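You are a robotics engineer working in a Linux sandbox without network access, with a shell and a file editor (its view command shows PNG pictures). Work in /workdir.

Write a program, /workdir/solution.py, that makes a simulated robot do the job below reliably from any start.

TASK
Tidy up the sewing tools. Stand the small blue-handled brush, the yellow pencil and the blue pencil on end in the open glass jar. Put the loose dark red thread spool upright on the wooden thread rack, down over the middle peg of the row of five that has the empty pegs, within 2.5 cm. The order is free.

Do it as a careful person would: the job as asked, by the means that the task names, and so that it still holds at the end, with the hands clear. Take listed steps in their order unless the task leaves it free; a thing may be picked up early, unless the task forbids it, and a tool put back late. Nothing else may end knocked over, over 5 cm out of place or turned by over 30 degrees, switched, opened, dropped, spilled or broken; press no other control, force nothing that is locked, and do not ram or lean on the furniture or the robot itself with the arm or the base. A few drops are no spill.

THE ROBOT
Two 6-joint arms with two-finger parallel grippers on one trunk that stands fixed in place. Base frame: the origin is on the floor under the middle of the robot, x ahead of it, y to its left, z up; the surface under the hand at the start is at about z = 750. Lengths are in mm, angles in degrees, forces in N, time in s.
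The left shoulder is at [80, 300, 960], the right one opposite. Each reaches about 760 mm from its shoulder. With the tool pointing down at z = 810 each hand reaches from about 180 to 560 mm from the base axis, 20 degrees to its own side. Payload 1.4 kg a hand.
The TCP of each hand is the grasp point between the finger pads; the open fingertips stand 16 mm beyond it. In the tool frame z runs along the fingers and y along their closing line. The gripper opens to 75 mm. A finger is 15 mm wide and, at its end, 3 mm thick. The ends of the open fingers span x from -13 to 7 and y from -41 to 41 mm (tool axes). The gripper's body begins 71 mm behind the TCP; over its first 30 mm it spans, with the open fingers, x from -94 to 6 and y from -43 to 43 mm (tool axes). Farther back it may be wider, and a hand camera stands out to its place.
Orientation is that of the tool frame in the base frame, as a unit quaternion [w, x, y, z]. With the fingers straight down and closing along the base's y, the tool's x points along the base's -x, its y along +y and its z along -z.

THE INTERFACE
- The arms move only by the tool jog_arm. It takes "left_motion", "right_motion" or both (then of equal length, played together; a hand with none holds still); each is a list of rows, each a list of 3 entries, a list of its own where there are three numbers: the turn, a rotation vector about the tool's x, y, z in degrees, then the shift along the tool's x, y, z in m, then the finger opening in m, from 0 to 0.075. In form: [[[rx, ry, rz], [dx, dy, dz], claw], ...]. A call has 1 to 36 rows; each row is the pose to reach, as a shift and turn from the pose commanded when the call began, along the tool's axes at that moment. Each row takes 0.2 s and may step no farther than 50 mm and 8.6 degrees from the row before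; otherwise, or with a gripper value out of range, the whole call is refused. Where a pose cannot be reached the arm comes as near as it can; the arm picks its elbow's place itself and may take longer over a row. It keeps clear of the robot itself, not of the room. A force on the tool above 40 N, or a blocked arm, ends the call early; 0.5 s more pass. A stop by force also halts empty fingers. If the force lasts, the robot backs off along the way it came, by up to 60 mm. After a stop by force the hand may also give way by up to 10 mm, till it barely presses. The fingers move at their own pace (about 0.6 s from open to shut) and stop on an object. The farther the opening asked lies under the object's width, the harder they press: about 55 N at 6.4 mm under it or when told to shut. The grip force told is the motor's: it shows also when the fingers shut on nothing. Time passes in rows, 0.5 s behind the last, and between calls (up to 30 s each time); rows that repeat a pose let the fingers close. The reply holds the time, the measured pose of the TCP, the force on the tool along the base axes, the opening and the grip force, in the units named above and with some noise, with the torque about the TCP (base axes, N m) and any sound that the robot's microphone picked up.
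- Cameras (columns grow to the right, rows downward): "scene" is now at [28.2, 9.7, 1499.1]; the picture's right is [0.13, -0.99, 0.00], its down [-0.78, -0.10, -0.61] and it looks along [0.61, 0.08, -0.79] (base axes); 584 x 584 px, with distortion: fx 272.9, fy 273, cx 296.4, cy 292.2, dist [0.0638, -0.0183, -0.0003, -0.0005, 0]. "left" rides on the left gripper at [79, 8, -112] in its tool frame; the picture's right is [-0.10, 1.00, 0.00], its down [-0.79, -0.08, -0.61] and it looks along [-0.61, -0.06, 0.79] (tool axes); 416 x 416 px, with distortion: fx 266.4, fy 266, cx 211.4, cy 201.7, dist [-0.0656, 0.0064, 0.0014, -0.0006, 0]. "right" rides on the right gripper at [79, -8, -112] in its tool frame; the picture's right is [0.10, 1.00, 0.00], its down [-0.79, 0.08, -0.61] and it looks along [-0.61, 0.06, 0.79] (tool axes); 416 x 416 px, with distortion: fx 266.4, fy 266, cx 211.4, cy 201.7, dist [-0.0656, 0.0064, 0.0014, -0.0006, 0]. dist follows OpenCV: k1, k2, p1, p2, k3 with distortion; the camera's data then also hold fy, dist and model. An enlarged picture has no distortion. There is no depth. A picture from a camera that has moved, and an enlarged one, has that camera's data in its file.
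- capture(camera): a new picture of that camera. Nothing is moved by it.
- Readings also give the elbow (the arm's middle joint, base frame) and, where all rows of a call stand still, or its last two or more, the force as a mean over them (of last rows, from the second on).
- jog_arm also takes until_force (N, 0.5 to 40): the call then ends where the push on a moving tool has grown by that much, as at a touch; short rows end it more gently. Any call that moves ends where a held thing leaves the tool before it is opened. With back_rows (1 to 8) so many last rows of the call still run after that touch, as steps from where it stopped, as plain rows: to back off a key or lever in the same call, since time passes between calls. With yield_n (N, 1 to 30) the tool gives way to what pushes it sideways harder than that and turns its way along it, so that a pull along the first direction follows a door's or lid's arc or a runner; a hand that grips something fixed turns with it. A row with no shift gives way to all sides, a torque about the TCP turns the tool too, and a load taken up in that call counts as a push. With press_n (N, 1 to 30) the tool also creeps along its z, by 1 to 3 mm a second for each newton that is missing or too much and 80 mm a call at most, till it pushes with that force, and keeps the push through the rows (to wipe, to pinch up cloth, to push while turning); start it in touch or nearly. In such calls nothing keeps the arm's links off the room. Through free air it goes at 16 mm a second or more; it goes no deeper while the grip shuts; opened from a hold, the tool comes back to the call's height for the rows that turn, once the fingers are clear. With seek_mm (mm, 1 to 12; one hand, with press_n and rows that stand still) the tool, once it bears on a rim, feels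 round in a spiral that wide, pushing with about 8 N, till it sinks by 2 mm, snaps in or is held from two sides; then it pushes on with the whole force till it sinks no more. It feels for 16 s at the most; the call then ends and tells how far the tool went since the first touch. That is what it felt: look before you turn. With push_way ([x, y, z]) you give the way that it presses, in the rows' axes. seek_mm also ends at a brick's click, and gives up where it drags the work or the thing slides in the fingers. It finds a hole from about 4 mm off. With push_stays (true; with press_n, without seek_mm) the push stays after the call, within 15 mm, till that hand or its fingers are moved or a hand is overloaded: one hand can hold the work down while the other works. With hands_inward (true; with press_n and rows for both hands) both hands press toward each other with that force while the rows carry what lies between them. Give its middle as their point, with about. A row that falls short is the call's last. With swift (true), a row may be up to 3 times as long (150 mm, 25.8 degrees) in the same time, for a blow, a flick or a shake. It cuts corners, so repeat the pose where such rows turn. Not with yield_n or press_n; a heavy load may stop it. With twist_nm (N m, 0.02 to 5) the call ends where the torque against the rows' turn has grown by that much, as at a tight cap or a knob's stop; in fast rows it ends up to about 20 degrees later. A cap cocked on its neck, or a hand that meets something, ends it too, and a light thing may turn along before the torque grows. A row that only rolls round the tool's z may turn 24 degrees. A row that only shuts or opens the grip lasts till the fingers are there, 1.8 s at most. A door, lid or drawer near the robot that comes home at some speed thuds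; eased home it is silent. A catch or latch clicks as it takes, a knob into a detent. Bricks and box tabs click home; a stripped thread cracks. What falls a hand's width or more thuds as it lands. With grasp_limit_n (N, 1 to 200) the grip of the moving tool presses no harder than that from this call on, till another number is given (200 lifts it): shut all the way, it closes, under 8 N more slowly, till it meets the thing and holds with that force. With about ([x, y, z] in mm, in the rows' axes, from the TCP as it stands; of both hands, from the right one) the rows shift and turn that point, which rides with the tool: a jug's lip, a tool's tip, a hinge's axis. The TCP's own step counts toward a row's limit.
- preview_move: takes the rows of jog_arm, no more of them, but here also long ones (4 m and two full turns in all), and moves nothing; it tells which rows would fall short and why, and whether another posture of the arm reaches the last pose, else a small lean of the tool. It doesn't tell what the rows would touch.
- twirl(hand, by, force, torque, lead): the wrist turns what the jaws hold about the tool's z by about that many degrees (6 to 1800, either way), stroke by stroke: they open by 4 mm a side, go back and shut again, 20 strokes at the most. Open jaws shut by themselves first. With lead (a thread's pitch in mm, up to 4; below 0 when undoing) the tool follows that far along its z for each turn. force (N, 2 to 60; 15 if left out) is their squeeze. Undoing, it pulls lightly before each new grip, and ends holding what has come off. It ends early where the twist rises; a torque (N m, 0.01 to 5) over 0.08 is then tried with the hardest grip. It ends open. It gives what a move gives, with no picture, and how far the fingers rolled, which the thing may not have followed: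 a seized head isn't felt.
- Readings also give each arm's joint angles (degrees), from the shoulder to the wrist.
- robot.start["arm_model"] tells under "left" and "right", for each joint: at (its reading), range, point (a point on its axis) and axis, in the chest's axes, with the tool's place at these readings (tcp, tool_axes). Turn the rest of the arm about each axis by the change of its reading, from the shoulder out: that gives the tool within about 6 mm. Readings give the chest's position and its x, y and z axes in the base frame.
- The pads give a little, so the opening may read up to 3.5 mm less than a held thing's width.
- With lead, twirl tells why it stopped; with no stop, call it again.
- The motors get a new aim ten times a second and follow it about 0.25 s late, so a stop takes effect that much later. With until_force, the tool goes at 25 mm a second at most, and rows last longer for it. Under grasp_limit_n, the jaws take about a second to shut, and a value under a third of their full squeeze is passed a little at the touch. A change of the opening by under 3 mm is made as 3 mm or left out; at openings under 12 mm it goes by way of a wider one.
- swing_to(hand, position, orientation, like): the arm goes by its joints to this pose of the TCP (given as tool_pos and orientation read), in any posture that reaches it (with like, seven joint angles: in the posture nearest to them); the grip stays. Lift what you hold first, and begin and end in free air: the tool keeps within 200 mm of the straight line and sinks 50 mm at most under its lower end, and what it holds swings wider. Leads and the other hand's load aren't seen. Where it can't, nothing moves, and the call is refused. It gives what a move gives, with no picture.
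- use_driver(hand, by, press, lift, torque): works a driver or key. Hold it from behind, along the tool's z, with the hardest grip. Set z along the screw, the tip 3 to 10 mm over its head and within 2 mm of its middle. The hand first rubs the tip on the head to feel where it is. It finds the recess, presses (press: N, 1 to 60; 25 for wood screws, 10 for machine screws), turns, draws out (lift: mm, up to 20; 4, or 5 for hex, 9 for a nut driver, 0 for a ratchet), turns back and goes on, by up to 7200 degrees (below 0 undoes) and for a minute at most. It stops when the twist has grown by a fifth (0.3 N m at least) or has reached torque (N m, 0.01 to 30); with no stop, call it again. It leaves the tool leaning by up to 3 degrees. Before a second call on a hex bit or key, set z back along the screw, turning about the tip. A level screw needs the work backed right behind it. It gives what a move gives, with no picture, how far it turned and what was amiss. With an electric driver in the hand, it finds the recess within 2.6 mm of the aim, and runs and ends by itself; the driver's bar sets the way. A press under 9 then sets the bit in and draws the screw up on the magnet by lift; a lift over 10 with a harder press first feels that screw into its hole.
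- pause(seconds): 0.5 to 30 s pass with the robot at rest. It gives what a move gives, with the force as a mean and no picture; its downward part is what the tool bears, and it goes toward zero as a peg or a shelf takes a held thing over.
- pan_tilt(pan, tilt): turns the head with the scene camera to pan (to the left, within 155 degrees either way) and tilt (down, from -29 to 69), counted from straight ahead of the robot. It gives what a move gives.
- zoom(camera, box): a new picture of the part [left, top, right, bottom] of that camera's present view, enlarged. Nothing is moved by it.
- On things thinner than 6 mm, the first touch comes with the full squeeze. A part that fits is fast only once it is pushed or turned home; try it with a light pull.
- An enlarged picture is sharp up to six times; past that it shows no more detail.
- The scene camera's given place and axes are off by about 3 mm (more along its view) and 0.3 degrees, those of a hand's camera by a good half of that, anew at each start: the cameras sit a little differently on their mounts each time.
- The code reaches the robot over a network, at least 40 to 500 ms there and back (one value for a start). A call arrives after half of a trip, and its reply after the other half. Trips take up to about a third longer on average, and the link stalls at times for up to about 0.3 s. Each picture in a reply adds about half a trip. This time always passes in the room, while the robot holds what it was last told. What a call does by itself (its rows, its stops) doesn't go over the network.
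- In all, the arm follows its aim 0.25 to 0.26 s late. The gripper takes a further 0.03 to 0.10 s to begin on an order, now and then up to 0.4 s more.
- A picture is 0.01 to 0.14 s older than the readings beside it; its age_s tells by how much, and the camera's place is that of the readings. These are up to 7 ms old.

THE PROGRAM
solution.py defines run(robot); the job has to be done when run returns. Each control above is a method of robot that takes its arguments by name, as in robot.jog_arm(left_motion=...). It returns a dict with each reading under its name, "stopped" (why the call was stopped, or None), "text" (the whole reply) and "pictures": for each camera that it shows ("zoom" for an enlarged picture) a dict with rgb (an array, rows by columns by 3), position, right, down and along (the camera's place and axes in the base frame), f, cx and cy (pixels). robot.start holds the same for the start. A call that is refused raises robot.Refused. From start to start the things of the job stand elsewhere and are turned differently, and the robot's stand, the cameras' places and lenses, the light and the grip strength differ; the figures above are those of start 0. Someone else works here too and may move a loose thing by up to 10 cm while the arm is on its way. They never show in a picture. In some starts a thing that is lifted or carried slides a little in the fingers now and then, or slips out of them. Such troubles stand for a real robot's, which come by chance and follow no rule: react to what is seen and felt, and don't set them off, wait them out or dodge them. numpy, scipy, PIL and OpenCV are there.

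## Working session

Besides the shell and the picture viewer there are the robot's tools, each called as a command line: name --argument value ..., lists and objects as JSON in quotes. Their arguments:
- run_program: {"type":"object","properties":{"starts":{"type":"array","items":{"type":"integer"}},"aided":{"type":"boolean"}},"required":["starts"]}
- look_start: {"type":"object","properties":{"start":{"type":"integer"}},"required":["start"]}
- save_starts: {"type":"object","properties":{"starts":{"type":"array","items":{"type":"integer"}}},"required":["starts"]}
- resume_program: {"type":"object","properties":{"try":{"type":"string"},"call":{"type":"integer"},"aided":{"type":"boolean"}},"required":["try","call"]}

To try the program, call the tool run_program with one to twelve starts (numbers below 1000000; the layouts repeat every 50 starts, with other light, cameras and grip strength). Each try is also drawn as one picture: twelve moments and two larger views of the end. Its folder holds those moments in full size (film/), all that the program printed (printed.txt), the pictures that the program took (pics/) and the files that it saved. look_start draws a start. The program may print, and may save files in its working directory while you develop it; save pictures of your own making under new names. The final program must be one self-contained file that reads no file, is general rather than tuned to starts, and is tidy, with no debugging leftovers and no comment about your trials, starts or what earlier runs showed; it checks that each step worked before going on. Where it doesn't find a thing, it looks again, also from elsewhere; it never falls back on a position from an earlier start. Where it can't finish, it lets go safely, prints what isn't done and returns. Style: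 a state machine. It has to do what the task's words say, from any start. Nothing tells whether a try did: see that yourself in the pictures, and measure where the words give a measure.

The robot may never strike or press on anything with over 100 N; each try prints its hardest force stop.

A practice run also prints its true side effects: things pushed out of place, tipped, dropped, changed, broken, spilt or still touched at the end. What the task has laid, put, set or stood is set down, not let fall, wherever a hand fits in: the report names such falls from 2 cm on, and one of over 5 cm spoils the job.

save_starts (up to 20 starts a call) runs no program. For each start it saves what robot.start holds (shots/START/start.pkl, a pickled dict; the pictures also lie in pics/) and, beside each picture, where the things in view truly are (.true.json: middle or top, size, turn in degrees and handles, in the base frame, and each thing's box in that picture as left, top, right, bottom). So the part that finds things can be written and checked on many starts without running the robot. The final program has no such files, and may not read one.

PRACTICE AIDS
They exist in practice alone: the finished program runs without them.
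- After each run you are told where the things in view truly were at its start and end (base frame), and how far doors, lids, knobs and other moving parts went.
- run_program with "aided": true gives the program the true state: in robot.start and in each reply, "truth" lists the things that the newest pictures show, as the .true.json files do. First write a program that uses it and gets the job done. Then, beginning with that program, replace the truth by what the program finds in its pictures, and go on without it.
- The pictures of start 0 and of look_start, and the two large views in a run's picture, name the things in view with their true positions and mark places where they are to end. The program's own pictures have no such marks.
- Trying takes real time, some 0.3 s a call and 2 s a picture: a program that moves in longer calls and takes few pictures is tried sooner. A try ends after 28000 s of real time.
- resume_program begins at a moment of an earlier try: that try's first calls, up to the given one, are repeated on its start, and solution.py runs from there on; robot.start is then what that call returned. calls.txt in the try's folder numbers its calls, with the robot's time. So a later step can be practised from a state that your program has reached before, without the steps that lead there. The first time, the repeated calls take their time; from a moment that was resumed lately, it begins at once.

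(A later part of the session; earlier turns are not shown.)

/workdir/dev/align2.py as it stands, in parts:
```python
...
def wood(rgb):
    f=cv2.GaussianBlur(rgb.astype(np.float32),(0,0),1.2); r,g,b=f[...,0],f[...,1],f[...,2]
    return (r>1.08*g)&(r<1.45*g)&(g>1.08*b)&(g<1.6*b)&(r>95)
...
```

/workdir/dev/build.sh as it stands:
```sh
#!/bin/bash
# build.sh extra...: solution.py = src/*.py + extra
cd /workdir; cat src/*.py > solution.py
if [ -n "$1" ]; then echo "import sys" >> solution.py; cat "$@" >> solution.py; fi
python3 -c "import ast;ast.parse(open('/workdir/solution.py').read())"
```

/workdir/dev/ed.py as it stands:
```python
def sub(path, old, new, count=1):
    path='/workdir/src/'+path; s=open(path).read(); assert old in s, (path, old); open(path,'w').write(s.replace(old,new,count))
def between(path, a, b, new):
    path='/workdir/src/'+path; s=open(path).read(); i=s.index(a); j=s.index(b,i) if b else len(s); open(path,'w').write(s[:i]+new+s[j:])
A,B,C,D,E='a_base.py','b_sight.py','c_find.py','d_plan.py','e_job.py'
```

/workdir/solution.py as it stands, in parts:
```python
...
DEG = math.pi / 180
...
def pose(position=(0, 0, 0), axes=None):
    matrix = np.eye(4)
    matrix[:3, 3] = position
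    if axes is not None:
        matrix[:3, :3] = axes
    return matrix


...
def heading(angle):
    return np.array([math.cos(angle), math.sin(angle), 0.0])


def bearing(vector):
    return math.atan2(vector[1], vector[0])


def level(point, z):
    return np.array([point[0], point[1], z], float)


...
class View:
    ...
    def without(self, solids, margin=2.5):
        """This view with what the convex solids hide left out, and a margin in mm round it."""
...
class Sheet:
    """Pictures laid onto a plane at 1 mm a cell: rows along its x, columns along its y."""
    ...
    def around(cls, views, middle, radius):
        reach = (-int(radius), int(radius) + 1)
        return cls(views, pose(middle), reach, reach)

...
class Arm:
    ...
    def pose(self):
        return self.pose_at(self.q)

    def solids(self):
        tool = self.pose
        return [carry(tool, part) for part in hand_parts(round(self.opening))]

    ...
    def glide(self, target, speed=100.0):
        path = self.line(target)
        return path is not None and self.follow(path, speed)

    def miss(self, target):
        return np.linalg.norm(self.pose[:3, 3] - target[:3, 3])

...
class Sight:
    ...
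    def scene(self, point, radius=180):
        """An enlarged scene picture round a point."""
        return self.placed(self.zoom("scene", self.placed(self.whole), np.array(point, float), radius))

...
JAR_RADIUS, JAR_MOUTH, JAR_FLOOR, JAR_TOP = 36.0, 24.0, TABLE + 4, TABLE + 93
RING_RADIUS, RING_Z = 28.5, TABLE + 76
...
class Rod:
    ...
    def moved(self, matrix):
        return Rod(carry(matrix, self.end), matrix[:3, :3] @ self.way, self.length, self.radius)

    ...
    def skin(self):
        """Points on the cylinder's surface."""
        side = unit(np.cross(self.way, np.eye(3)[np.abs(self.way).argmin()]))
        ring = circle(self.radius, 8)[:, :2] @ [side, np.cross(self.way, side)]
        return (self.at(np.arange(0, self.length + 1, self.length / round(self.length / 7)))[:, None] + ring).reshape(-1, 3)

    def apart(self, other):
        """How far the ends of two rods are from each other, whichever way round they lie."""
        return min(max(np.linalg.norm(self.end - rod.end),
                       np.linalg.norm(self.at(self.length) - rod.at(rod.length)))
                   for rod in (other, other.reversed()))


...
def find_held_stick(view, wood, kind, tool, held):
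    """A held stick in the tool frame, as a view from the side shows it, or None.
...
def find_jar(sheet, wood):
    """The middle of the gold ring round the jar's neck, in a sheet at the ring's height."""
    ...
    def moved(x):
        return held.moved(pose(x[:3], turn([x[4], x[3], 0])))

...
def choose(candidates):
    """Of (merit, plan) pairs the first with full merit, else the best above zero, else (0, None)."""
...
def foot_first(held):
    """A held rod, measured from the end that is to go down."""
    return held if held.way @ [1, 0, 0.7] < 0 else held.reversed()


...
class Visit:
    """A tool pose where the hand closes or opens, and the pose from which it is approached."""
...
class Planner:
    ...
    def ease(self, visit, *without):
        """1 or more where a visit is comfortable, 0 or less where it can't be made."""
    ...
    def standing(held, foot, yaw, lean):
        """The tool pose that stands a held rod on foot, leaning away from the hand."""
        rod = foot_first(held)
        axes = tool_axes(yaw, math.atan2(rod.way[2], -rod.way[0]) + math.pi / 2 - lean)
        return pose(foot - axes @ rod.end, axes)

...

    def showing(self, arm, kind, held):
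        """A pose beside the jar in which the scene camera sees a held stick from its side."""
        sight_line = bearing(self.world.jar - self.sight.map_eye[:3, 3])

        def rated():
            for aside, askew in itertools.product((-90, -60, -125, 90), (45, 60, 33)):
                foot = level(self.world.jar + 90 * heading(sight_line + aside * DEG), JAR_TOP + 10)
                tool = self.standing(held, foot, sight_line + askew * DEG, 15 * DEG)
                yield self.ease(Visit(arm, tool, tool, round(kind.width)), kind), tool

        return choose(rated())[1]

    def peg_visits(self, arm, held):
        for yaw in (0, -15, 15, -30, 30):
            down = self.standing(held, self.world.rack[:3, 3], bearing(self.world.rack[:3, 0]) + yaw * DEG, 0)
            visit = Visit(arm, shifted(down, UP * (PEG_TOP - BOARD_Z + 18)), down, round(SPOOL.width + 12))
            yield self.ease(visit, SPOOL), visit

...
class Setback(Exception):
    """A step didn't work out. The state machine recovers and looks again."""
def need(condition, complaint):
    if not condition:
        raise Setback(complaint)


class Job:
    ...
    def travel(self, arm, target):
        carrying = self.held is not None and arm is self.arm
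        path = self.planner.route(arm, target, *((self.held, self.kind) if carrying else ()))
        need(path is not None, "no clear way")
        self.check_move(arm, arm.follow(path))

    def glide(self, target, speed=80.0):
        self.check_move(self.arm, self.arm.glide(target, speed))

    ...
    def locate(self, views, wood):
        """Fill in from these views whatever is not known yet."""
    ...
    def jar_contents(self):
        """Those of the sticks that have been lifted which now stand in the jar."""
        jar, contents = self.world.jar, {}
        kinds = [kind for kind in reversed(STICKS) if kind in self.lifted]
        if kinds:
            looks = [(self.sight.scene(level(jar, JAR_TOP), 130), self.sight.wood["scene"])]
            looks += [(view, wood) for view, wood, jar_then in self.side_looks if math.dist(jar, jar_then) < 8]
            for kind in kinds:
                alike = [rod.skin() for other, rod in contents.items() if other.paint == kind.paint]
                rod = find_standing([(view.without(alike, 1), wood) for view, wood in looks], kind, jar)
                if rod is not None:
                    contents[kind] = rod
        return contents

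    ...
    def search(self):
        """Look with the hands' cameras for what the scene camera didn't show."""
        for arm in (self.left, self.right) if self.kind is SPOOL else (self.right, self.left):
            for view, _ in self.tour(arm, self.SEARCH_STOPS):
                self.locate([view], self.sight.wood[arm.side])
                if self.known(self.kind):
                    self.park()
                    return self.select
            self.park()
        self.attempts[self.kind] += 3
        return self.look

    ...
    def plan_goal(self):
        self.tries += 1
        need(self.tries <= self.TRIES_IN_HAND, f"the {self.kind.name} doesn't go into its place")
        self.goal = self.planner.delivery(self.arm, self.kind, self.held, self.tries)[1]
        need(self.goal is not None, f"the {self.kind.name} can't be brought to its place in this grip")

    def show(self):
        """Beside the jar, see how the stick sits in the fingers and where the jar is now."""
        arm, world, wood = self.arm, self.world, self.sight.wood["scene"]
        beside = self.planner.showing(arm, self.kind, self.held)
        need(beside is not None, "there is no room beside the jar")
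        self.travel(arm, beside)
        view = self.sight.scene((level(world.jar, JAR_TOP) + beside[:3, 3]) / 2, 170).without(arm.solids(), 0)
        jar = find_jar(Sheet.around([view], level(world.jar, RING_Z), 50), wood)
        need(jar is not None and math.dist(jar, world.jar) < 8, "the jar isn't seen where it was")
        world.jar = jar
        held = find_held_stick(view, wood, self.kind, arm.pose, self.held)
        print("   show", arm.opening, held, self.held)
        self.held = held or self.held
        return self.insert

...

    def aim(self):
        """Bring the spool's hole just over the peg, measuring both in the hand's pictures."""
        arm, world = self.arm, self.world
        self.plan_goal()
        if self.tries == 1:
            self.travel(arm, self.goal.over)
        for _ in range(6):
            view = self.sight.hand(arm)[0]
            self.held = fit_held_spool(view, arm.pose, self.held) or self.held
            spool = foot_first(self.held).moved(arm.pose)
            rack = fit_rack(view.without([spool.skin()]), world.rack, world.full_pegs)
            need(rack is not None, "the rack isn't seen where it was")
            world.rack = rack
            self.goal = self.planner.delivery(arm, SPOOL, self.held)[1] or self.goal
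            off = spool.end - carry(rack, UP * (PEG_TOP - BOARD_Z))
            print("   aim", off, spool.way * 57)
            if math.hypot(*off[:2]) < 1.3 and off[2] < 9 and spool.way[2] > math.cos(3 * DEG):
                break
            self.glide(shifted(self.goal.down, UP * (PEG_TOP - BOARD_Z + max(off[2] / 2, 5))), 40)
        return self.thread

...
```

```bash
cd /workdir; grep -B3 -A9 "^   insert" runs/013_start0/out.txt | tail -24 | cut -c1-140; python3 - <<'EOF'
exec(open('dev/ed.py').read())
between(D,"    def showing","    def peg_visits",'''    def showing(self, arm, kind, held, askew):
        """A pose beside the jar in which the scene camera sees a held stick from its side."""
        sight_line = bearing(self.world.jar - self.sight.map_eye[:3, 3])

        def rated():
            for aside in (-90, -60, -125, 90):
                foot = level(self.world.jar + 90 * heading(sight_line + aside * DEG), JAR_TOP + 10)
                tool = self.standing(held, foot, sight_line + askew * DEG, 15 * DEG)
                yield self.ease(Visit(arm, tool, tool, round(kind.width)), kind), tool

        return choose(rated())[1]

''')
between(E,"    def show(self)","    def aim(self)",'''    def see_held(self):
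        """A scene view of hand and jar, and the held stick as that view shows it, or None."""
        arm, kind = self.arm, self.kind
        view = self.sight.scene((level(self.world.jar, JAR_TOP) + arm.pose[:3, 3]) / 2, 170).without(arm.solids(), 0)
        alike = [rod.skin() for other, rod in self.world.things.items()
                 if other is not kind and other.paint == kind.paint and rod is not None]
        held = find_held_stick(view.without(alike), self.sight.wood["scene"], kind, arm.pose, self.held)
        print("   held", arm.opening, held, held and round(held.apart(self.held), 1))
        return view, held

    def show(self):
        """Beside the jar, see how the stick sits in the fingers and where the jar is now."""
        world = self.world
        for askew in (45, 62, 32):
            beside = self.planner.showing(self.arm, self.kind, self.held, askew)
            if beside is None:
                continue
            self.travel(self.arm, beside)
            view, held = self.see_held()
            jar = find_jar(Sheet.around([view], level(world.jar, RING_Z), 50), self.sight.wood["scene"])
            if held is not None and jar is not None:
                need(math.dist(jar, world.jar) < 8, "the jar has been moved")
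                world.jar, self.held = jar, held
                return self.insert
        raise Setback(f"the jar and the {self.kind.name} in the fingers aren't both seen")

    def insert(self):
        """Lower the stick through the jar's mouth, in steps that show if it slides or meets anything."""
        self.plan_goal()
        over, down = self.goal.over, self.goal.down
        print("   goal", down[:3, 3], foot_first(self.held).moved(down))
        self.travel(self.arm, over)
        for part in (0.3, 0.55, 0.8, 1.0):
            slid = part < 0.6 and self.tries <= 3 and (self.see_held()[1] or self.held).apart(self.held) > 14
            target = over + part * (down - over)
            if not slid:
                self.glide(target, 60)
            print("   insert", self.arm.pose[:3, 3] - target[:3, 3], self.arm.reply[self.arm.side + "_force"])
            if slid or self.arm.miss(target) > (8 if part < 1 else 12):
                self.glide(over, 60)
                return self.show
        return self.release

''')
sub(E,'''                self.locate([view], self.sight.wood[arm.side])
''','''                self.side_looks[1:] = [(view, self.sight.wood[arm.side], self.world.jar)]
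                self.locate([view], self.sight.wood[arm.side])
''')
sub(E,'''            looks += [(view, wood) for view, wood, jar_then in self.side_looks if math.dist(jar, jar_then) < 8]''','''            looks += [(view, wood) for view, wood, jar_then in self.side_looks
                      if jar_then is not None and math.dist(jar, jar_then) < 8]''')
EOF
dev/build.sh dev/wrap.py; python3 -c "import ast;ast.parse(open('solution.py').read())"
```

```text
[138] approach blue pencil right [456.  -69.5 765. ] (81, 0) o32 REST [472.7 -56.6 765. ]
--
   show 5.6 Rod([-44.8   4.4   0.3] [96.5  0.  26.3]) Rod([-42.8   0.    0.4] [96.6  0.  25.9])
[169] insert blue pencil
   goal [ 642.4 -205.   886.5] Rod([ 641.3 -200.6  757. ] [ 7.9  3.7 99.6])
   insert [-1.4 -0.2 -1.4] [-0.3, 0.3, 2.0]
   insert [ 7.2  1.  20.7] [-1.9, 0.2, 3.6]
[173] show blue pencil
   show 5.6 Rod([-44.9   5.1   0.7] [96.6 -0.  25.7]) Rod([-44.8   4.4   0.3] [96.5  0.  26.3])
[175] insert blue pencil
   goal [ 635.4 -203.5  886.3] Rod([ 631.7 -199.8  757. ] [ 5.   7.1 99.6])
   insert [-0.6 -0.1 -3.4] [2.8, -0.5, 1.4]
   insert [-0.7 -0.  -2.4] [-0.4, -0.8, 1.6]
   insert [-0.3  0.6 -1.4] [0.8, -0.1, 3.6]
   insert [-0.2 -0.2 -0.2] [-0.5, 0.4, 0.6]
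[180] release blue pencil
  (no grain match)
[184] look blue pencil
   standing blue pencil 0 [98.3  2.2] 0.98324513 0.97151566
   standing yellow pencil 0 [92.7 46.3] 0.93396705 0.8218827
   standing brush 0 [32.7  0. ] 0.32742935 0.5092764
   spool score 1.6528103
   seen {'brus': None, 'yell': [649, -180, 831], 'blue': [658, -187, 838], 'spoo': [543, 309, 778]} jar [ 639.8 -188.6  750. ] others 0 pegs
[194] select blue pencil
```

run_program --starts '[7,12,14,15,17,18,19,20,21,22,23,24]'

```text
start 7: the program ran to its end; ended at 337 s after 162 calls; force stops 0; side effects: none; picture: runs/014_start7/film.png
truly, at the start (base frame, mm): lint brush middle [356.0, -70.0, 753.0], turned 2.0 degrees; button jar middle [587.0, -197.0, 796.0], turned -78.0 degrees; pencil middle [401.0, -34.0, 754.0], turned -174.0 degrees; pencil middle [443.0, -282.0, 754.0], turned -19.0 degrees; thread spool middle [500.0, 260.0, 778.0], turned 90.0 degrees; free thread peg top [498.0, 120.0, 762.0], turned -90.0 degrees; thread spool middle [542.0, 200.0, 790.0], turned 129.0 degrees; thread spool middle [542.0, 160.0, 790.0], turned 46.0 degrees; thread spool middle [420.0, 500.0, 778.0], turned 90.0 degrees; thread spool middle [542.0, 120.0, 790.0], turned -161.0 degrees; thread stand middle [520.0, 120.0, 773.0], turned -90.0 degrees; button middle [596.0, -207.0, 756.0], turned -81.0 degrees; thread spool middle [542.0, 80.0, 790.0], turned -27.0 degrees; thread spool middle [498.0, 40.0, 790.0], turned -61.0 degrees; thread spool middle [542.0, 40.0, 790.0], turned -136.0 degrees; bobbin box lid middle [631.0, 105.0, 772.0], turned to -0.0 degrees (shut 0.0, open 120.0)
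truly, at the end (base frame, mm): lint brush middle [594.0, -209.0, 809.0], turned -90.0 degrees; button jar middle [587.0, -197.0, 796.0], turned -78.0 degrees; pencil middle [581.0, -184.0, 830.0], turned -101.0 degrees; pencil middle [596.0, -187.0, 831.0], turned 19.0 degrees; thread spool middle [497.0, 120.0, 790.0], turned 90.0 degrees; free thread peg top [498.0, 120.0, 762.0], turned -90.0 degrees; thread spool middle [420.0, 500.0, 778.0], turned 90.0 degrees; thread spool middle [420.0, 600.0, 778.0], turned 90.0 degrees; monitor power button middle [365.0, -745.0, 888.0], slid to -0.0 (shut 0.0, open 2.0); monitor middle [535.0, -780.0, 962.0], turned 90.0 degrees
truly, parts that move: bobbin box lid turns from 0 (shut) to 120 (open) degrees: -0 at the start, -0 to -0 on the way, -0 at the end; remote button two slides from 0 (shut) to 2 (open) mm: -0 at the start, -0 to -0 on the way, -0 at the end; remote button one slides from 0 (shut) to 2 (open) mm: -0 at the start, -0 to -0 on the way, -0 at the end; handwheel turns from 0 (shut) to 360 (open) degrees: 0 at the start, 0 to 0 on the way, 0 at the end; remote back button slides from 0 (shut) to 2 (open) mm: -0 at the start, -0 to -0 on the way, -0 at the end; remote next button slides from 0 (shut) to 2 (open) mm: -0 at the start, -0 to -0 on the way, -0 at the end; monitor power button slides from 0 (shut) to 2 (open) mm: -0 at the start, -0 to -0 on the way, -0 at the end

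start 12: the program ran to its end; ended at 323 s after 164 calls; force stops 0; side effects: none; picture: runs/014_start12/film.png
truly, at the start (base frame, mm): lint brush middle [356.0, -111.0, 753.0], turned -50.0 degrees; button jar middle [583.0, -136.0, 796.0], turned -108.0 degrees; pencil middle [471.0, -5.0, 754.0], turned 90.0 degrees; pencil middle [489.0, -286.0, 754.0], turned 106.0 degrees; thread spool middle [500.0, 310.0, 778.0], turned 90.0 degrees; free thread peg top [498.0, 170.0, 762.0], turned -90.0 degrees; thread spool middle [542.0, 250.0, 790.0], turned 129.0 degrees; thread spool middle [542.0, 210.0, 790.0], turned 46.0 degrees; thread spool middle [542.0, 170.0, 790.0], turned -161.0 degrees; thread stand middle [520.0, 170.0, 773.0], turned -90.0 degrees; thread spool middle [498.0, 90.0, 790.0], turned -61.0 degrees; thread spool middle [420.0, 550.0, 778.0], turned 90.0 degrees; thread spool middle [542.0, 130.0, 790.0], turned -27.0 degrees; thread spool middle [542.0, 90.0, 790.0], turned -136.0 degrees; button middle [570.0, -132.0, 756.0], turned -165.0 degrees; bobbin middle [618.0, 185.0, 760.0], turned 90.0 degrees
truly, at the end (base frame, mm): lint brush middle [587.0, -132.0, 806.0], turned 76.0 degrees; button jar middle [583.0, -136.0, 796.0], turned -108.0 degrees; pencil middle [580.0, -140.0, 843.0], turned 162.0 degrees; pencil middle [597.0, -136.0, 831.0], turned 29.0 degrees; thread spool middle [497.0, 170.0, 790.0], turned 91.0 degrees; free thread peg top [498.0, 170.0, 762.0], turned -90.0 degrees; monitor power button middle [365.0, -695.0, 888.0], slid to -0.0 (shut 0.0, open 2.0); thread spool middle [420.0, 550.0, 778.0], turned 90.0 degrees; thread spool middle [420.0, 650.0, 778.0], turned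 90.0 degrees; monitor middle [535.0, -730.0, 962.0], turned 90.0 degrees; thread spool middle [542.0, 250.0, 790.0], turned 129.0 degrees
truly, parts that move: remote button two slides from 0 (shut) to 2 (open) mm: -0 at the start, -0 to -0 on the way, -0 at the end; bobbin box lid turns from 0 (shut) to 120 (open) degrees: -0 at the start, -0 to -0 on the way, -0 at the end; handwheel turns from 0 (shut) to 360 (open) degrees: 0 at the start, 0 to 0 on the way, 0 at the end; remote button one slides from 0 (shut) to 2 (open) mm: -0 at the start, -0 to -0 on the way, -0 at the end; remote next button slides from 0 (shut) to 2 (open) mm: -0 at the start, -0 to -0 on the way, -0 at the end; remote back button slides from 0 (shut) to 2 (open) mm: -0 at the start, -0 to -0 on the way, -0 at the end; stitch dial turns from 0 (shut) to 180 (open) degrees: 0 at the start, 0 to 0 on the way, 0 at the end; monitor power button slides from 0 (shut) to 2 (open) mm: -0 at the start, -0 to -0 on the way, -0 at the end

start 14: the program ran to its end; ended at 406 s after 197 calls; force stops 0; side effects: none; picture: runs/014_start14/film.png
truly, at the start (base frame, mm): lint brush middle [366.0, -84.0, 753.0], turned 95.0 degrees; button jar middle [536.0, -132.0, 796.0], turned 86.0 degrees; pencil middle [471.0, -55.0, 754.0], turned 90.0 degrees; pencil middle [495.0, -341.0, 754.0], turned 99.0 degrees; thread spool middle [500.0, 260.0, 778.0], turned 90.0 degrees; free thread peg top [498.0, 120.0, 762.0], turned -90.0 degrees; thread spool middle [420.0, 500.0, 778.0], turned 90.0 degrees; thread spool middle [542.0, 200.0, 790.0], turned 129.0 degrees; thread spool middle [542.0, 160.0, 790.0], turned 46.0 degrees; thread spool middle [542.0, 120.0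, 790.0], turned -161.0 degrees; thread spool middle [498.0, 40.0, 790.0], turned -61.0 degrees; thread stand middle [520.0, 120.0, 773.0], turned -90.0 degrees; button middle [528.0, -144.0, 756.0], turned 80.0 degrees; button middle [530.0, -119.0, 756.0], turned 84.0 degrees; thread spool middle [542.0, 80.0, 790.0], turned -27.0 degrees; button middle [550.0, -133.0, 756.0], turned 30.0 degrees
truly, at the end (base frame, mm): lint brush middle [548.0, -134.0, 806.0], turned -38.0 degrees; button jar middle [536.0, -132.0, 796.0], turned 86.0 degrees; pencil middle [530.0, -120.0, 830.0], turned -96.0 degrees; pencil middle [539.0, -119.0, 830.0], turned 87.0 degrees; thread spool middle [497.0, 121.0, 790.0], turned 91.0 degrees; free thread peg top [498.0, 120.0, 762.0], turned -90.0 degrees; thread spool middle [420.0, 500.0, 778.0], turned 90.0 degrees; thread spool middle [420.0, 600.0, 778.0], turned 90.0 degrees; monitor middle [535.0, -780.0, 962.0], turned 90.0 degrees
truly, parts that move: bobbin box lid turns from 0 (shut) to 120 (open) degrees: -0 at the start, -0 to -0 on the way, -0 at the end; remote button one slides from 0 (shut) to 2 (open) mm: -0 at the start, -0 to -0 on the way, -0 at the end; remote button two slides from 0 (shut) to 2 (open) mm: -0 at the start, -0 to -0 on the way, -0 at the end; handwheel turns from 0 (shut) to 360 (open) degrees: 0 at the start, 0 to 0 on the way, 0 at the end

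start 15: the program ran to its end; ended at 286 s after 154 calls; force stops 0; side effects: none; picture: runs/014_start15/film.png
truly, at the start (base frame, mm): lint brush middle [357.0, -102.0, 753.0], turned 166.0 degrees; button jar middle [588.0, -221.0, 796.0], turned 88.0 degrees; pencil middle [471.0, -55.0, 754.0], turned 90.0 degrees; pencil middle [527.0, -274.0, 754.0], turned 94.0 degrees; thread spool middle [500.0, 260.0, 778.0], turned 90.0 degrees; free thread peg top [498.0, 120.0, 762.0], turned -90.0 degrees; thread spool middle [420.0, 500.0, 778.0], turned 90.0 degrees; thread spool middle [542.0, 200.0, 790.0], turned 129.0 degrees; thread spool middle [542.0, 160.0, 790.0], turned 46.0 degrees; thread spool middle [542.0, 120.0, 790.0], turned -161.0 degrees; thread spool middle [498.0, 40.0, 790.0], turned -61.0 degrees; thread stand middle [520.0, 120.0, 773.0], turned -90.0 degrees; thread spool middle [542.0, 80.0, 790.0], turned -27.0 degrees; button middle [581.0, -209.0, 756.0], turned 86.0 degrees; thread spool middle [420.0, 600.0, 778.0], turned 90.0 degrees; button middle [581.0, -233.0, 756.0], turned 82.0 degrees
truly, at the end (base frame, mm): lint brush middle [599.0, -218.0, 807.0], turned -177.0 degrees; button jar middle [588.0, -221.0, 796.0], turned 88.0 degrees; pencil middle [602.0, -229.0, 832.0], turned -163.0 degrees; pencil middle [597.0, -212.0, 830.0], turned -156.0 degrees; thread spool middle [498.0, 120.0, 790.0], turned 90.0 degrees; free thread peg top [498.0, 120.0, 762.0], turned -90.0 degrees; thread spool middle [420.0, 500.0, 778.0], turned 90.0 degrees; thread spool middle [420.0, 600.0, 778.0], turned 90.0 degrees; monitor middle [535.0, -780.0, 962.0], turned 90.0 degrees
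truly, parts that move: bobbin box lid turns from 0 (shut) to 120 (open) degrees: -0 at the start, -0 to -0 on the way, -0 at the end; remote next button slides from 0 (shut) to 2 (open) mm: -0 at the start, -0 to -0 on the way, -0 at the end; remote button one slides from 0 (shut) to 2 (open) mm: -0 at the start, -0 to -0 on the way, -0 at the end; remote button two slides from 0 (shut) to 2 (open) mm: -0 at the start, -0 to -0 on the way, -0 at the end; handwheel turns from 0 (shut) to 360 (open) degrees: 0 at the start, 0 to 0 on the way, 0 at the end; stitch dial turns from 0 (shut) to 180 (open) degrees: 0 at the start, 0 to 0 on the way, 0 at the end; stitch length dial turns from 0 (shut) to 240 (open) degrees: 150 at the start, 150 to 150 on the way, 150 at the end; red clip jaw turns from 0 (shut) to 32 (open) degrees: -0 at the start, -0 to -0 on the way, -0 at the end

start 17: the program ran to its end; ended at 437 s after 202 calls; force stops 0; side effects: none; picture: runs/014_start17/film.png
truly, at the start (base frame, mm): lint brush middle [406.0, -79.0, 753.0], turned -146.0 degrees; button jar middle [566.0, -227.0, 796.0], turned 88.0 degrees; pencil middle [391.0, 55.0, 754.0], turned -41.0 degrees; pencil middle [500.0, -200.0, 754.0], turned -90.0 degrees; thread spool middle [500.0, 310.0, 778.0], turned 90.0 degrees; free thread peg top [498.0, 170.0, 762.0], turned -90.0 degrees; button middle [559.0, -239.0, 756.0], turned 82.0 degrees; button middle [559.0, -215.0, 756.0], turned 86.0 degrees; button middle [580.0, -227.0, 756.0], turned 32.0 degrees; remote control middle [625.0, -490.0, 759.0], turned -142.0 degrees; thread spool middle [498.0, 90.0, 790.0], turned -61.0 degrees; thread spool middle [542.0, 130.0, 790.0], turned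 -27.0 degrees; thread spool middle [542.0, 90.0, 790.0], turned -136.0 degrees; thread spool middle [542.0, 170.0, 790.0], turned -161.0 degrees; thread stand middle [520.0, 170.0, 773.0], turned -90.0 degrees; thread spool middle [542.0, 210.0, 790.0], turned 46.0 degrees
truly, at the end (base frame, mm): lint brush middle [577.0, -229.0, 807.0], turned -32.0 degrees; button jar middle [566.0, -227.0, 796.0], turned 88.0 degrees; pencil middle [576.0, -230.0, 832.0], turned -153.0 degrees; pencil middle [577.0, -221.0, 830.0], turned -169.0 degrees; thread spool middle [497.0, 170.0, 790.0], turned 91.0 degrees; free thread peg top [498.0, 170.0, 762.0], turned -90.0 degrees; monitor power button middle [365.0, -695.0, 888.0], slid to -0.0 (shut 0.0, open 2.0); thread spool middle [420.0, 550.0, 778.0], turned 90.0 degrees; thread spool middle [420.0, 650.0, 778.0], turned 90.0 degrees; monitor middle [535.0, -730.0, 962.0], turned 90.0 degrees; thread spool middle [542.0, 250.0, 790.0], turned 129.0 degrees
truly, parts that move: remote button two slides from 0 (shut) to 2 (open) mm: -0 at the start, -0 to -0 on the way, -0 at the end; bobbin box lid turns from 0 (shut) to 120 (open) degrees: -0 at the start, -0 to -0 on the way, -0 at the end; handwheel turns from 0 (shut) to 360 (open) degrees: 0 at the start, 0 to 0 on the way, 0 at the end; remote next button slides from 0 (shut) to 2 (open) mm: -0 at the start, -0 to -0 on the way, -0 at the end; remote ok button slides from 0 (shut) to 2 (open) mm: -0 at the start, -0 to -0 on the way, -0 at the end; stitch dial turns from 0 (shut) to 180 (open) degrees: 0 at the start, 0 to 0 on the way, 0 at the end; stitch length dial turns from 0 (shut) to 240 (open) degrees: 150 at the start, 150 to 150 on the way, 150 at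 the end; winder spindle turns from 0 (shut) to 360 (open) degrees: -0 at the start, -0 to -0 on the way, -0 at the end

start 18: the program ran to its end; ended at 325 s after 176 calls; force stops 0; side effects: none; picture: runs/014_start18/film.png
truly, at the start (base frame, mm): lint brush middle [466.0, -84.0, 753.0], turned -85.0 degrees; button jar middle [734.0, -210.0, 796.0], turned 2.0 degrees; pencil middle [508.0, -117.0, 754.0], turned -81.0 degrees; pencil middle [544.0, -279.0, 754.0], turned -153.0 degrees; thread spool middle [550.0, 260.0, 778.0], turned 90.0 degrees; free thread peg top [548.0, 120.0, 762.0], turned -90.0 degrees; thread spool middle [470.0, 500.0, 778.0], turned 90.0 degrees; thread spool middle [592.0, 200.0, 790.0], turned 129.0 degrees; thread spool middle [592.0, 160.0, 790.0], turned 46.0 degrees; thread spool middle [592.0, 120.0, 790.0], turned -161.0 degrees; thread spool middle [548.0, 40.0, 790.0], turned -61.0 degrees; thread stand middle [570.0, 120.0, 773.0], turned -90.0 degrees; thread spool middle [470.0, 600.0, 778.0], turned 90.0 degrees; thread spool middle [592.0, 80.0, 790.0], turned -27.0 degrees
truly, at the end (base frame, mm): lint brush middle [744.0, -209.0, 807.0], turned 42.0 degrees; button jar middle [734.0, -210.0, 796.0], turned 2.0 degrees; pencil middle [748.0, -213.0, 833.0], turned 7.0 degrees; pencil middle [746.0, -220.0, 831.0], turned -174.0 degrees; thread spool middle [548.0, 120.0, 790.0], turned 89.0 degrees; free thread peg top [548.0, 120.0, 762.0], turned -90.0 degrees; thread spool middle [470.0, 500.0, 778.0], turned 90.0 degrees; thread spool middle [470.0, 600.0, 778.0], turned 90.0 degrees; monitor power button middle [415.0, -745.0, 888.0], slid to -0.0 (shut 0.0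, open 2.0)
truly, parts that move: bobbin box lid turns from 0 (shut) to 120 (open) degrees: -0 at the start, -0 to -0 on the way, -0 at the end; remote button two slides from 0 (shut) to 2 (open) mm: -0 at the start, -0 to -0 on the way, -0 at the end; stitch dial turns from 0 (shut) to 180 (open) degrees: 0 at the start, 0 to 0 on the way, 0 at the end; stitch length dial turns from 0 (shut) to 240 (open) degrees: 150 at the start, 150 to 150 on the way, 150 at the end; handwheel turns from 0 (shut) to 360 (open) degrees: 0 at the start, 0 to 0 on the way, 0 at the end; stitch width wheel turns from 0 (shut) to 100 (open) degrees: 50 at the start, 50 to 50 on the way, 50 at the end; green clip jaw turns from 0 (shut) to 32 (open) degrees: -0 at the start, -0 to -0 on the way, -0 at the end; red clip jaw turns from 0 (shut) to 32 (open) degrees: -0 at the start, -0 to -0 on the way, -0 at the end

start 19: the program ran to its end; ended at 419 s after 177 calls; force stops 0; side effects: none; picture: runs/014_start19/film.png
truly, at the start (base frame, mm): lint brush middle [382.0, -113.0, 753.0], turned -31.0 degrees; button jar middle [602.0, -154.0, 796.0], turned -57.0 degrees; pencil middle [473.0, -126.0, 754.0], turned 93.0 degrees; pencil middle [541.0, -342.0, 754.0], turned -153.0 degrees; thread spool middle [500.0, 260.0, 778.0], turned 90.0 degrees; free thread peg top [498.0, 120.0, 762.0], turned -90.0 degrees; thread spool middle [420.0, 500.0, 778.0], turned 90.0 degrees; thread spool middle [542.0, 200.0, 790.0], turned 129.0 degrees; thread spool middle [542.0, 160.0, 790.0], turned 46.0 degrees; thread spool middle [542.0, 120.0, 790.0], turned -161.0 degrees; thread stand middle [520.0, 120.0, 773.0], turned -90.0 degrees; thread spool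 middle [542.0, 80.0, 790.0], turned -27.0 degrees; thread spool middle [498.0, 40.0, 790.0], turned -61.0 degrees; thread spool middle [420.0, 600.0, 778.0], turned 90.0 degrees; monitor middle [535.0, -780.0, 962.0], turned 90.0 degrees; thread spool middle [542.0, 40.0, 790.0], turned -136.0 degrees
truly, at the end (base frame, mm): lint brush middle [601.0, -151.0, 802.0], turned 30.0 degrees; button jar middle [602.0, -154.0, 796.0], turned -57.0 degrees; pencil middle [609.0, -150.0, 831.0], turned -148.0 degrees; pencil middle [617.0, -154.0, 832.0], turned 34.0 degrees; thread spool middle [497.0, 121.0, 790.0], turned 91.0 degrees; free thread peg top [498.0, 120.0, 762.0], turned -90.0 degrees; thread spool middle [420.0, 500.0, 778.0], turned 90.0 degrees; thread spool middle [420.0, 600.0, 778.0], turned 90.0 degrees; monitor middle [535.0, -780.0, 962.0], turned 90.0 degrees
truly, parts that move: bobbin box lid turns from 0 (shut) to 120 (open) degrees: -0 at the start, -0 to -0 on the way, -0 at the end; remote button one slides from 0 (shut) to 2 (open) mm: -0 at the start, -0 to -0 on the way, -0 at the end; remote button two slides from 0 (shut) to 2 (open) mm: -0 at the start, -0 to -0 on the way, -0 at the end

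start 20: the program ran to its end; ended at 334 s after 164 calls; force stops 0; side effects: none; picture: runs/014_start20/film.png
truly, at the start (base frame, mm): lint brush middle [408.0, -62.0, 753.0], turned 117.0 degrees; button jar middle [647.0, -167.0, 796.0], turned 1.0 degrees; pencil middle [471.0, -55.0, 754.0], turned 90.0 degrees; pencil middle [503.0, -301.0, 754.0], turned 24.0 degrees; thread spool middle [500.0, 260.0, 778.0], turned 90.0 degrees; free thread peg top [498.0, 120.0, 762.0], turned -90.0 degrees; thread spool middle [420.0, 500.0, 778.0], turned 90.0 degrees; thread spool middle [542.0, 200.0, 790.0], turned 129.0 degrees; thread spool middle [542.0, 160.0, 790.0], turned 46.0 degrees; thread spool middle [542.0, 120.0, 790.0], turned -161.0 degrees; thread stand middle [520.0, 120.0, 773.0], turned -90.0 degrees; thread spool middle [498.0, 40.0, 790.0], turned -61.0 degrees; thread spool middle [542.0, 80.0, 790.0], turned -27.0 degrees; thread spool middle [420.0, 600.0, 778.0], turned 90.0 degrees; thread spool middle [542.0, 40.0, 790.0], turned -136.0 degrees; bobbin middle [618.0, 135.0, 760.0], turned 90.0 degrees
truly, at the end (base frame, mm): lint brush middle [654.0, -161.0, 807.0], turned 8.0 degrees; button jar middle [647.0, -167.0, 796.0], turned 1.0 degrees; pencil middle [662.0, -173.0, 832.0], turned -149.0 degrees; pencil middle [654.0, -156.0, 831.0], turned 39.0 degrees; thread spool middle [498.0, 121.0, 790.0], turned 90.0 degrees; free thread peg top [498.0, 120.0, 762.0], turned -90.0 degrees; thread spool middle [420.0, 500.0, 778.0], turned 90.0 degrees; thread spool middle [420.0, 600.0, 778.0], turned 90.0 degrees; monitor middle [535.0, -780.0, 962.0], turned 90.0 degrees
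truly, parts that move: bobbin box lid turns from 0 (shut) to 120 (open) degrees: -0 at the start, -0 to -0 on the way, -0 at the end; remote button one slides from 0 (shut) to 2 (open) mm: -0 at the start, -0 to -0 on the way, -0 at the end; remote button two slides from 0 (shut) to 2 (open) mm: -0 at the start, -0 to -0 on the way, -0 at the end; stitch dial turns from 0 (shut) to 180 (open) degrees: 0 at the start, 0 to 0 on the way, 0 at the end; green clip jaw turns from 0 (shut) to 32 (open) degrees: -0 at the start, -0 to -0 on the way, -0 at the end

start 21: the program ran to its end; ended at 324 s after 178 calls; force stops 0; side effects: none; picture: runs/014_start21/film.png
truly, at the start (base frame, mm): lint brush middle [364.0, -158.0, 753.0], turned -22.0 degrees; button jar middle [629.0, -224.0, 796.0], turned 58.0 degrees; pencil middle [471.0, -105.0, 754.0], turned 90.0 degrees; pencil middle [549.0, -375.0, 754.0], turned -98.0 degrees; thread spool middle [500.0, 210.0, 778.0], turned 90.0 degrees; free thread peg top [498.0, 70.0, 762.0], turned -90.0 degrees; thread spool middle [420.0, 450.0, 778.0], turned 90.0 degrees; thread spool middle [498.0, -10.0, 790.0], turned -61.0 degrees; thread spool middle [542.0, 150.0, 790.0], turned 129.0 degrees; thread spool middle [420.0, 550.0, 778.0], turned 90.0 degrees; thread spool middle [542.0, -10.0, 790.0], turned -136.0 degrees; thread spool middle [542.0, 110.0, 790.0], turned 46.0 degrees; thread spool middle [542.0, 30.0, 790.0], turned -27.0 degrees; thread spool middle [542.0, 70.0, 790.0], turned -161.0 degrees; thread stand middle [520.0, 70.0, 773.0], turned -90.0 degrees; button middle [617.0, -231.0, 756.0], turned 52.0 degrees
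truly, at the end (base frame, mm): lint brush middle [635.0, -213.0, 805.0], turned 42.0 degrees; button jar middle [629.0, -224.0, 796.0], turned 58.0 degrees; pencil middle [640.0, -235.0, 831.0], turned 174.0 degrees; pencil middle [643.0, -219.0, 831.0], turned 48.0 degrees; thread spool middle [497.0, 70.0, 790.0], turned 91.0 degrees; free thread peg top [498.0, 70.0, 762.0], turned -90.0 degrees; thread spool middle [420.0, 450.0, 778.0], turned 90.0 degrees; thread spool middle [420.0, 550.0, 778.0], turned 90.0 degrees
truly, parts that move: bobbin box lid turns from 0 (shut) to 120 (open) degrees: -0 at the start, -0 to -0 on the way, -0 at the end; remote button one slides from 0 (shut) to 2 (open) mm: -0 at the start, -0 to -0 on the way, -0 at the end; handwheel turns from 0 (shut) to 360 (open) degrees: 0 at the start, 0 to 0 on the way, 0 at the end; stitch length dial turns from 0 (shut) to 240 (open) degrees: 150 at the start, 150 to 150 on the way, 150 at the end; power switch turns from -14 (shut) to 14 (open) degrees: 14 at the start, 14 to 14 on the way, 14 at the end; machine socket slides from 0 (shut) to 0 (open) mm: 0 at the start, 0 to 0 on the way, 0 at the end; stitch dial turns from 0 (shut) to 180 (open) degrees: 0 at the start, 0 to 0 on the way, 0 at the end

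start 22: the program ran to its end; ended at 379 s after 190 calls; force stops 0; side effects: none; picture: runs/014_start22/film.png
truly, at the start (base frame, mm): lint brush middle [415.0, -86.0, 753.0], turned 139.0 degrees; button jar middle [678.0, -167.0, 796.0], turned -121.0 degrees; pencil middle [521.0, -55.0, 754.0], turned 90.0 degrees; thread spool middle [550.0, 260.0, 778.0], turned 90.0 degrees; free thread peg top [548.0, 120.0, 762.0], turned -90.0 degrees; thread spool middle [470.0, 500.0, 778.0], turned 90.0 degrees; thread spool middle [592.0, 200.0, 790.0], turned 129.0 degrees; thread spool middle [592.0, 160.0, 790.0], turned 46.0 degrees; thread spool middle [592.0, 120.0, 790.0], turned -161.0 degrees; thread spool middle [548.0, 40.0, 790.0], turned -61.0 degrees; thread stand middle [570.0, 120.0, 773.0], turned -90.0 degrees; thread spool middle [470.0, 600.0, 778.0], turned 90.0 degrees; thread spool middle [592.0, 80.0, 790.0], turned -27.0 degrees
truly, at the end (base frame, mm): lint brush middle [689.0, -163.0, 807.0], turned 13.0 degrees; button jar middle [678.0, -167.0, 796.0], turned -121.0 degrees; pencil middle [693.0, -173.0, 832.0], turned -154.0 degrees; pencil middle [687.0, -156.0, 831.0], turned 24.0 degrees; thread spool middle [548.0, 121.0, 790.0], turned 91.0 degrees; free thread peg top [548.0, 120.0, 762.0], turned -90.0 degrees; thread spool middle [470.0, 500.0, 778.0], turned 90.0 degrees; monitor power button middle [415.0, -745.0, 888.0], slid to -0.0 (shut 0.0, open 2.0); thread spool middle [470.0, 600.0, 778.0], turned 90.0 degrees
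truly, parts that move: bobbin box lid turns from 0 (shut) to 120 (open) degrees: -0 at the start, -0 to -0 on the way, -0 at the end; remote button two slides from 0 (shut) to 2 (open) mm: -0 at the start, -0 to -0 on the way, -0 at the end; remote button one slides from 0 (shut) to 2 (open) mm: -0 at the start, -0 to -0 on the way, -0 at the end; remote back button slides from 0 (shut) to 2 (open) mm: -0 at the start, -0 to -0 on the way, -0 at the end; remote next button slides from 0 (shut) to 2 (open) mm: -0 at the start, -0 to -0 on the way, -0 at the end; remote ok button slides from 0 (shut) to 2 (open) mm: -0 at the start, -0 to -0 on the way, -0 at the end; stitch dial turns from 0 (shut) to 180 (open) degrees: 0 at the start, 0 to 0 on the way, 0 at the end; green clip jaw turns from 0 (shut) to 32 (open) degrees: -0 at the start, -0 to -0 on the way, -0 at the end

start 23: the program ran to its end; ended at 449 s after 196 calls; force stops 0; side effects: none; picture: runs/014_start23/film.png
truly, at the start (base frame, mm): lint brush middle [530.0, -43.0, 753.0], turned 66.0 degrees; button jar middle [603.0, -222.0, 796.0], turned -13.0 degrees; pencil middle [379.0, -65.0, 754.0], turned 66.0 degrees; pencil middle [463.0, -195.0, 754.0], turned -12.0 degrees; thread spool middle [500.0, 310.0, 778.0], turned 90.0 degrees; free thread peg top [498.0, 170.0, 762.0], turned -90.0 degrees; thread spool middle [498.0, 90.0, 790.0], turned -61.0 degrees; thread spool middle [542.0, 130.0, 790.0], turned -27.0 degrees; thread spool middle [542.0, 90.0, 790.0], turned -136.0 degrees; thread spool middle [542.0, 170.0, 790.0], turned -161.0 degrees; thread stand middle [520.0, 170.0, 773.0], turned -90.0 degrees; thread spool middle [542.0, 210.0,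 790.0], turned 46.0 degrees; thread spool middle [542.0, 250.0, 790.0], turned 129.0 degrees
truly, at the end (base frame, mm): lint brush middle [608.0, -216.0, 806.0], turned -147.0 degrees; button jar middle [603.0, -222.0, 796.0], turned -13.0 degrees; pencil middle [611.0, -221.0, 833.0], turned 21.0 degrees; pencil middle [618.0, -221.0, 832.0], turned 38.0 degrees; thread spool middle [498.0, 171.0, 790.0], turned 90.0 degrees; free thread peg top [498.0, 170.0, 762.0], turned -90.0 degrees; monitor power button middle [365.0, -695.0, 888.0], slid to -0.0 (shut 0.0, open 2.0); thread spool middle [420.0, 550.0, 778.0], turned 90.0 degrees; thread spool middle [420.0, 650.0, 778.0], turned 90.0 degrees; monitor middle [535.0, -730.0, 962.0], turned 90.0 degrees; thread spool middle [542.0, 250.0, 790.0], turned 129.0 degrees
truly, parts that move: remote button two slides from 0 (shut) to 2 (open) mm: -0 at the start, -0 to -0 on the way, -0 at the end; bobbin box lid turns from 0 (shut) to 120 (open) degrees: -0 at the start, -0 to -0 on the way, -0 at the end; handwheel turns from 0 (shut) to 360 (open) degrees: 0 at the start, 0 to 0 on the way, 0 at the end; remote button one slides from 0 (shut) to 2 (open) mm: -0 at the start, -0 to -0 on the way, -0 at the end; remote next button slides from 0 (shut) to 2 (open) mm: -0 at the start, -0 to -0 on the way, -0 at the end; remote back button slides from 0 (shut) to 2 (open) mm: -0 at the start, -0 to -0 on the way, -0 at the end; stitch dial turns from 0 (shut) to 180 (open) degrees: 0 at the start, 0 to 0 on the way, 0 at the end; stitch length dial turns from 0 (shut) to 240 (open) degrees: 150 at the start, 150 to 150 on the way, 150 at the end

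start 24: the program ran to its end; ended at 310 s after 160 calls; force stops 0; side effects: none; picture: runs/014_start24/film.png
truly, at the start (base frame, mm): lint brush middle [309.0, -122.0, 753.0], turned -139.0 degrees; button jar middle [602.0, -225.0, 796.0], turned 58.0 degrees; pencil middle [380.0, -54.0, 754.0], turned -172.0 degrees; pencil middle [405.0, -288.0, 754.0], turned -23.0 degrees; thread spool middle [450.0, 260.0, 778.0], turned 90.0 degrees; free thread peg top [448.0, 120.0, 762.0], turned -90.0 degrees; thread spool middle [492.0, 200.0, 790.0], turned 129.0 degrees; thread spool middle [370.0, 500.0, 778.0], turned 90.0 degrees; thread spool middle [492.0, 160.0, 790.0], turned 46.0 degrees; thread spool middle [492.0, 120.0, 790.0], turned -161.0 degrees; thread stand middle [470.0, 120.0, 773.0], turned -90.0 degrees; thread spool middle [448.0, 40.0, 790.0], turned -61.0 degrees; thread spool middle [492.0, 80.0, 790.0], turned -27.0 degrees; thread spool middle [492.0, 40.0, 790.0], turned -136.0 degrees; thread spool middle [370.0, 600.0, 778.0], turned 90.0 degrees; bobbin middle [568.0, 135.0, 760.0], turned 90.0 degrees
truly, at the end (base frame, mm): lint brush middle [613.0, -225.0, 804.0], turned -179.0 degrees; button jar middle [602.0, -225.0, 796.0], turned 58.0 degrees; pencil middle [614.0, -232.0, 838.0], turned -148.0 degrees; pencil middle [613.0, -217.0, 831.0], turned 19.0 degrees; thread spool middle [448.0, 121.0, 790.0], turned 90.0 degrees; free thread peg top [448.0, 120.0, 762.0], turned -90.0 degrees; thread spool middle [370.0, 500.0, 778.0], turned 90.0 degrees; thread spool middle [370.0, 600.0, 778.0], turned 90.0 degrees; monitor middle [485.0, -780.0, 962.0], turned 90.0 degrees; remote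 control middle [575.0, -540.0, 759.0], turned -142.0 degrees; iron heat dial middle [595.0, 640.0, 849.0], turned to 0.0 degrees (shut 0.0, open 270.0); thread spool middle [492.0, 200.0, 790.0], turned 129.0 degrees; iron middle [595.0, 625.0, 846.0], turned 90.0 degrees
truly, parts that move: remote button two slides from 0 (shut) to 2 (open) mm: -0 at the start, -0 to -0 on the way, -0 at the end; remote button one slides from 0 (shut) to 2 (open) mm: -0 at the start, -0 to -0 on the way, -0 at the end; remote next button slides from 0 (shut) to 2 (open) mm: -0 at the start, -0 to -0 on the way, -0 at the end; iron heat dial turns from 0 (shut) to 270 (open) degrees: 0 at the start, 0 to 0 on the way, 0 at the end; remote back button slides from 0 (shut) to 2 (open) mm: -0 at the start, -0 to -0 on the way, -0 at the end; bobbin box lid turns from 0 (shut) to 120 (open) degrees: -0 at the start, -0 to -0 on the way, -0 at the end; handwheel turns from 0 (shut) to 360 (open) degrees: 0 at the start, 0 to 0 on the way, 0 at the end; red clip jaw turns from 0 (shut) to 32 (open) degrees: -0 at the start, -0 to -0 on the way, -0 at the end
```

```bash
cd /workdir && ls runs | tail -30 && grep -E "Setback|Not done|All four|Traceback" runs/014*/out.txt | cut -c1-200; wc -l src/*.py
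```

```text
011_start3
011_start9
012_start0
012_start1
012_start16
012_start3
013_start0
013_start10
013_start11
013_start12
013_start13
013_start2
013_start4
013_start5
013_start51
013_start6
013_start7
013_start8
014_start12
014_start14
014_start15
014_start17
014_start18
014_start19
014_start20
014_start21
014_start22
014_start23
014_start24
014_start7
runs/014_start12/out.txt:All four things are in their places.
runs/014_start14/out.txt:Setback in grasp: the fingers closed to 0.0 mm
runs/014_start14/out.txt:All four things are in their places.
runs/014_start15/out.txt:All four things are in their places.
runs/014_start17/out.txt:Setback in grasp: the fingers closed to 0.0 mm
runs/014_start17/out.txt:All four things are in their places.
runs/014_start18/out.txt:All four things are in their places.
runs/014_start19/out.txt:All four things are in their places.
runs/014_start20/out.txt:All four things are in their places.
runs/014_start21/out.txt:Setback in confirm: the brush isn't seen where it was
runs/014_start21/out.txt:Setback in confirm: the yellow pencil isn't seen where it was
runs/014_start21/out.txt:Not done: brush
runs/014_start22/out.txt:Setback in confirm: the spool isn't seen where it was
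runs/014_start22/out.txt:All four things are in their places.
runs/014_start23/out.txt:All four things are in their places.
runs/014_start24/out.txt:All four things are in their places.
runs/014_start7/out.txt:All four things are in their places.
  515 src/a_base.py
  161 src/b_sight.py
  427 src/c_find.py
  252 src/d_plan.py
  394 src/e_job.py
 1749 total
```

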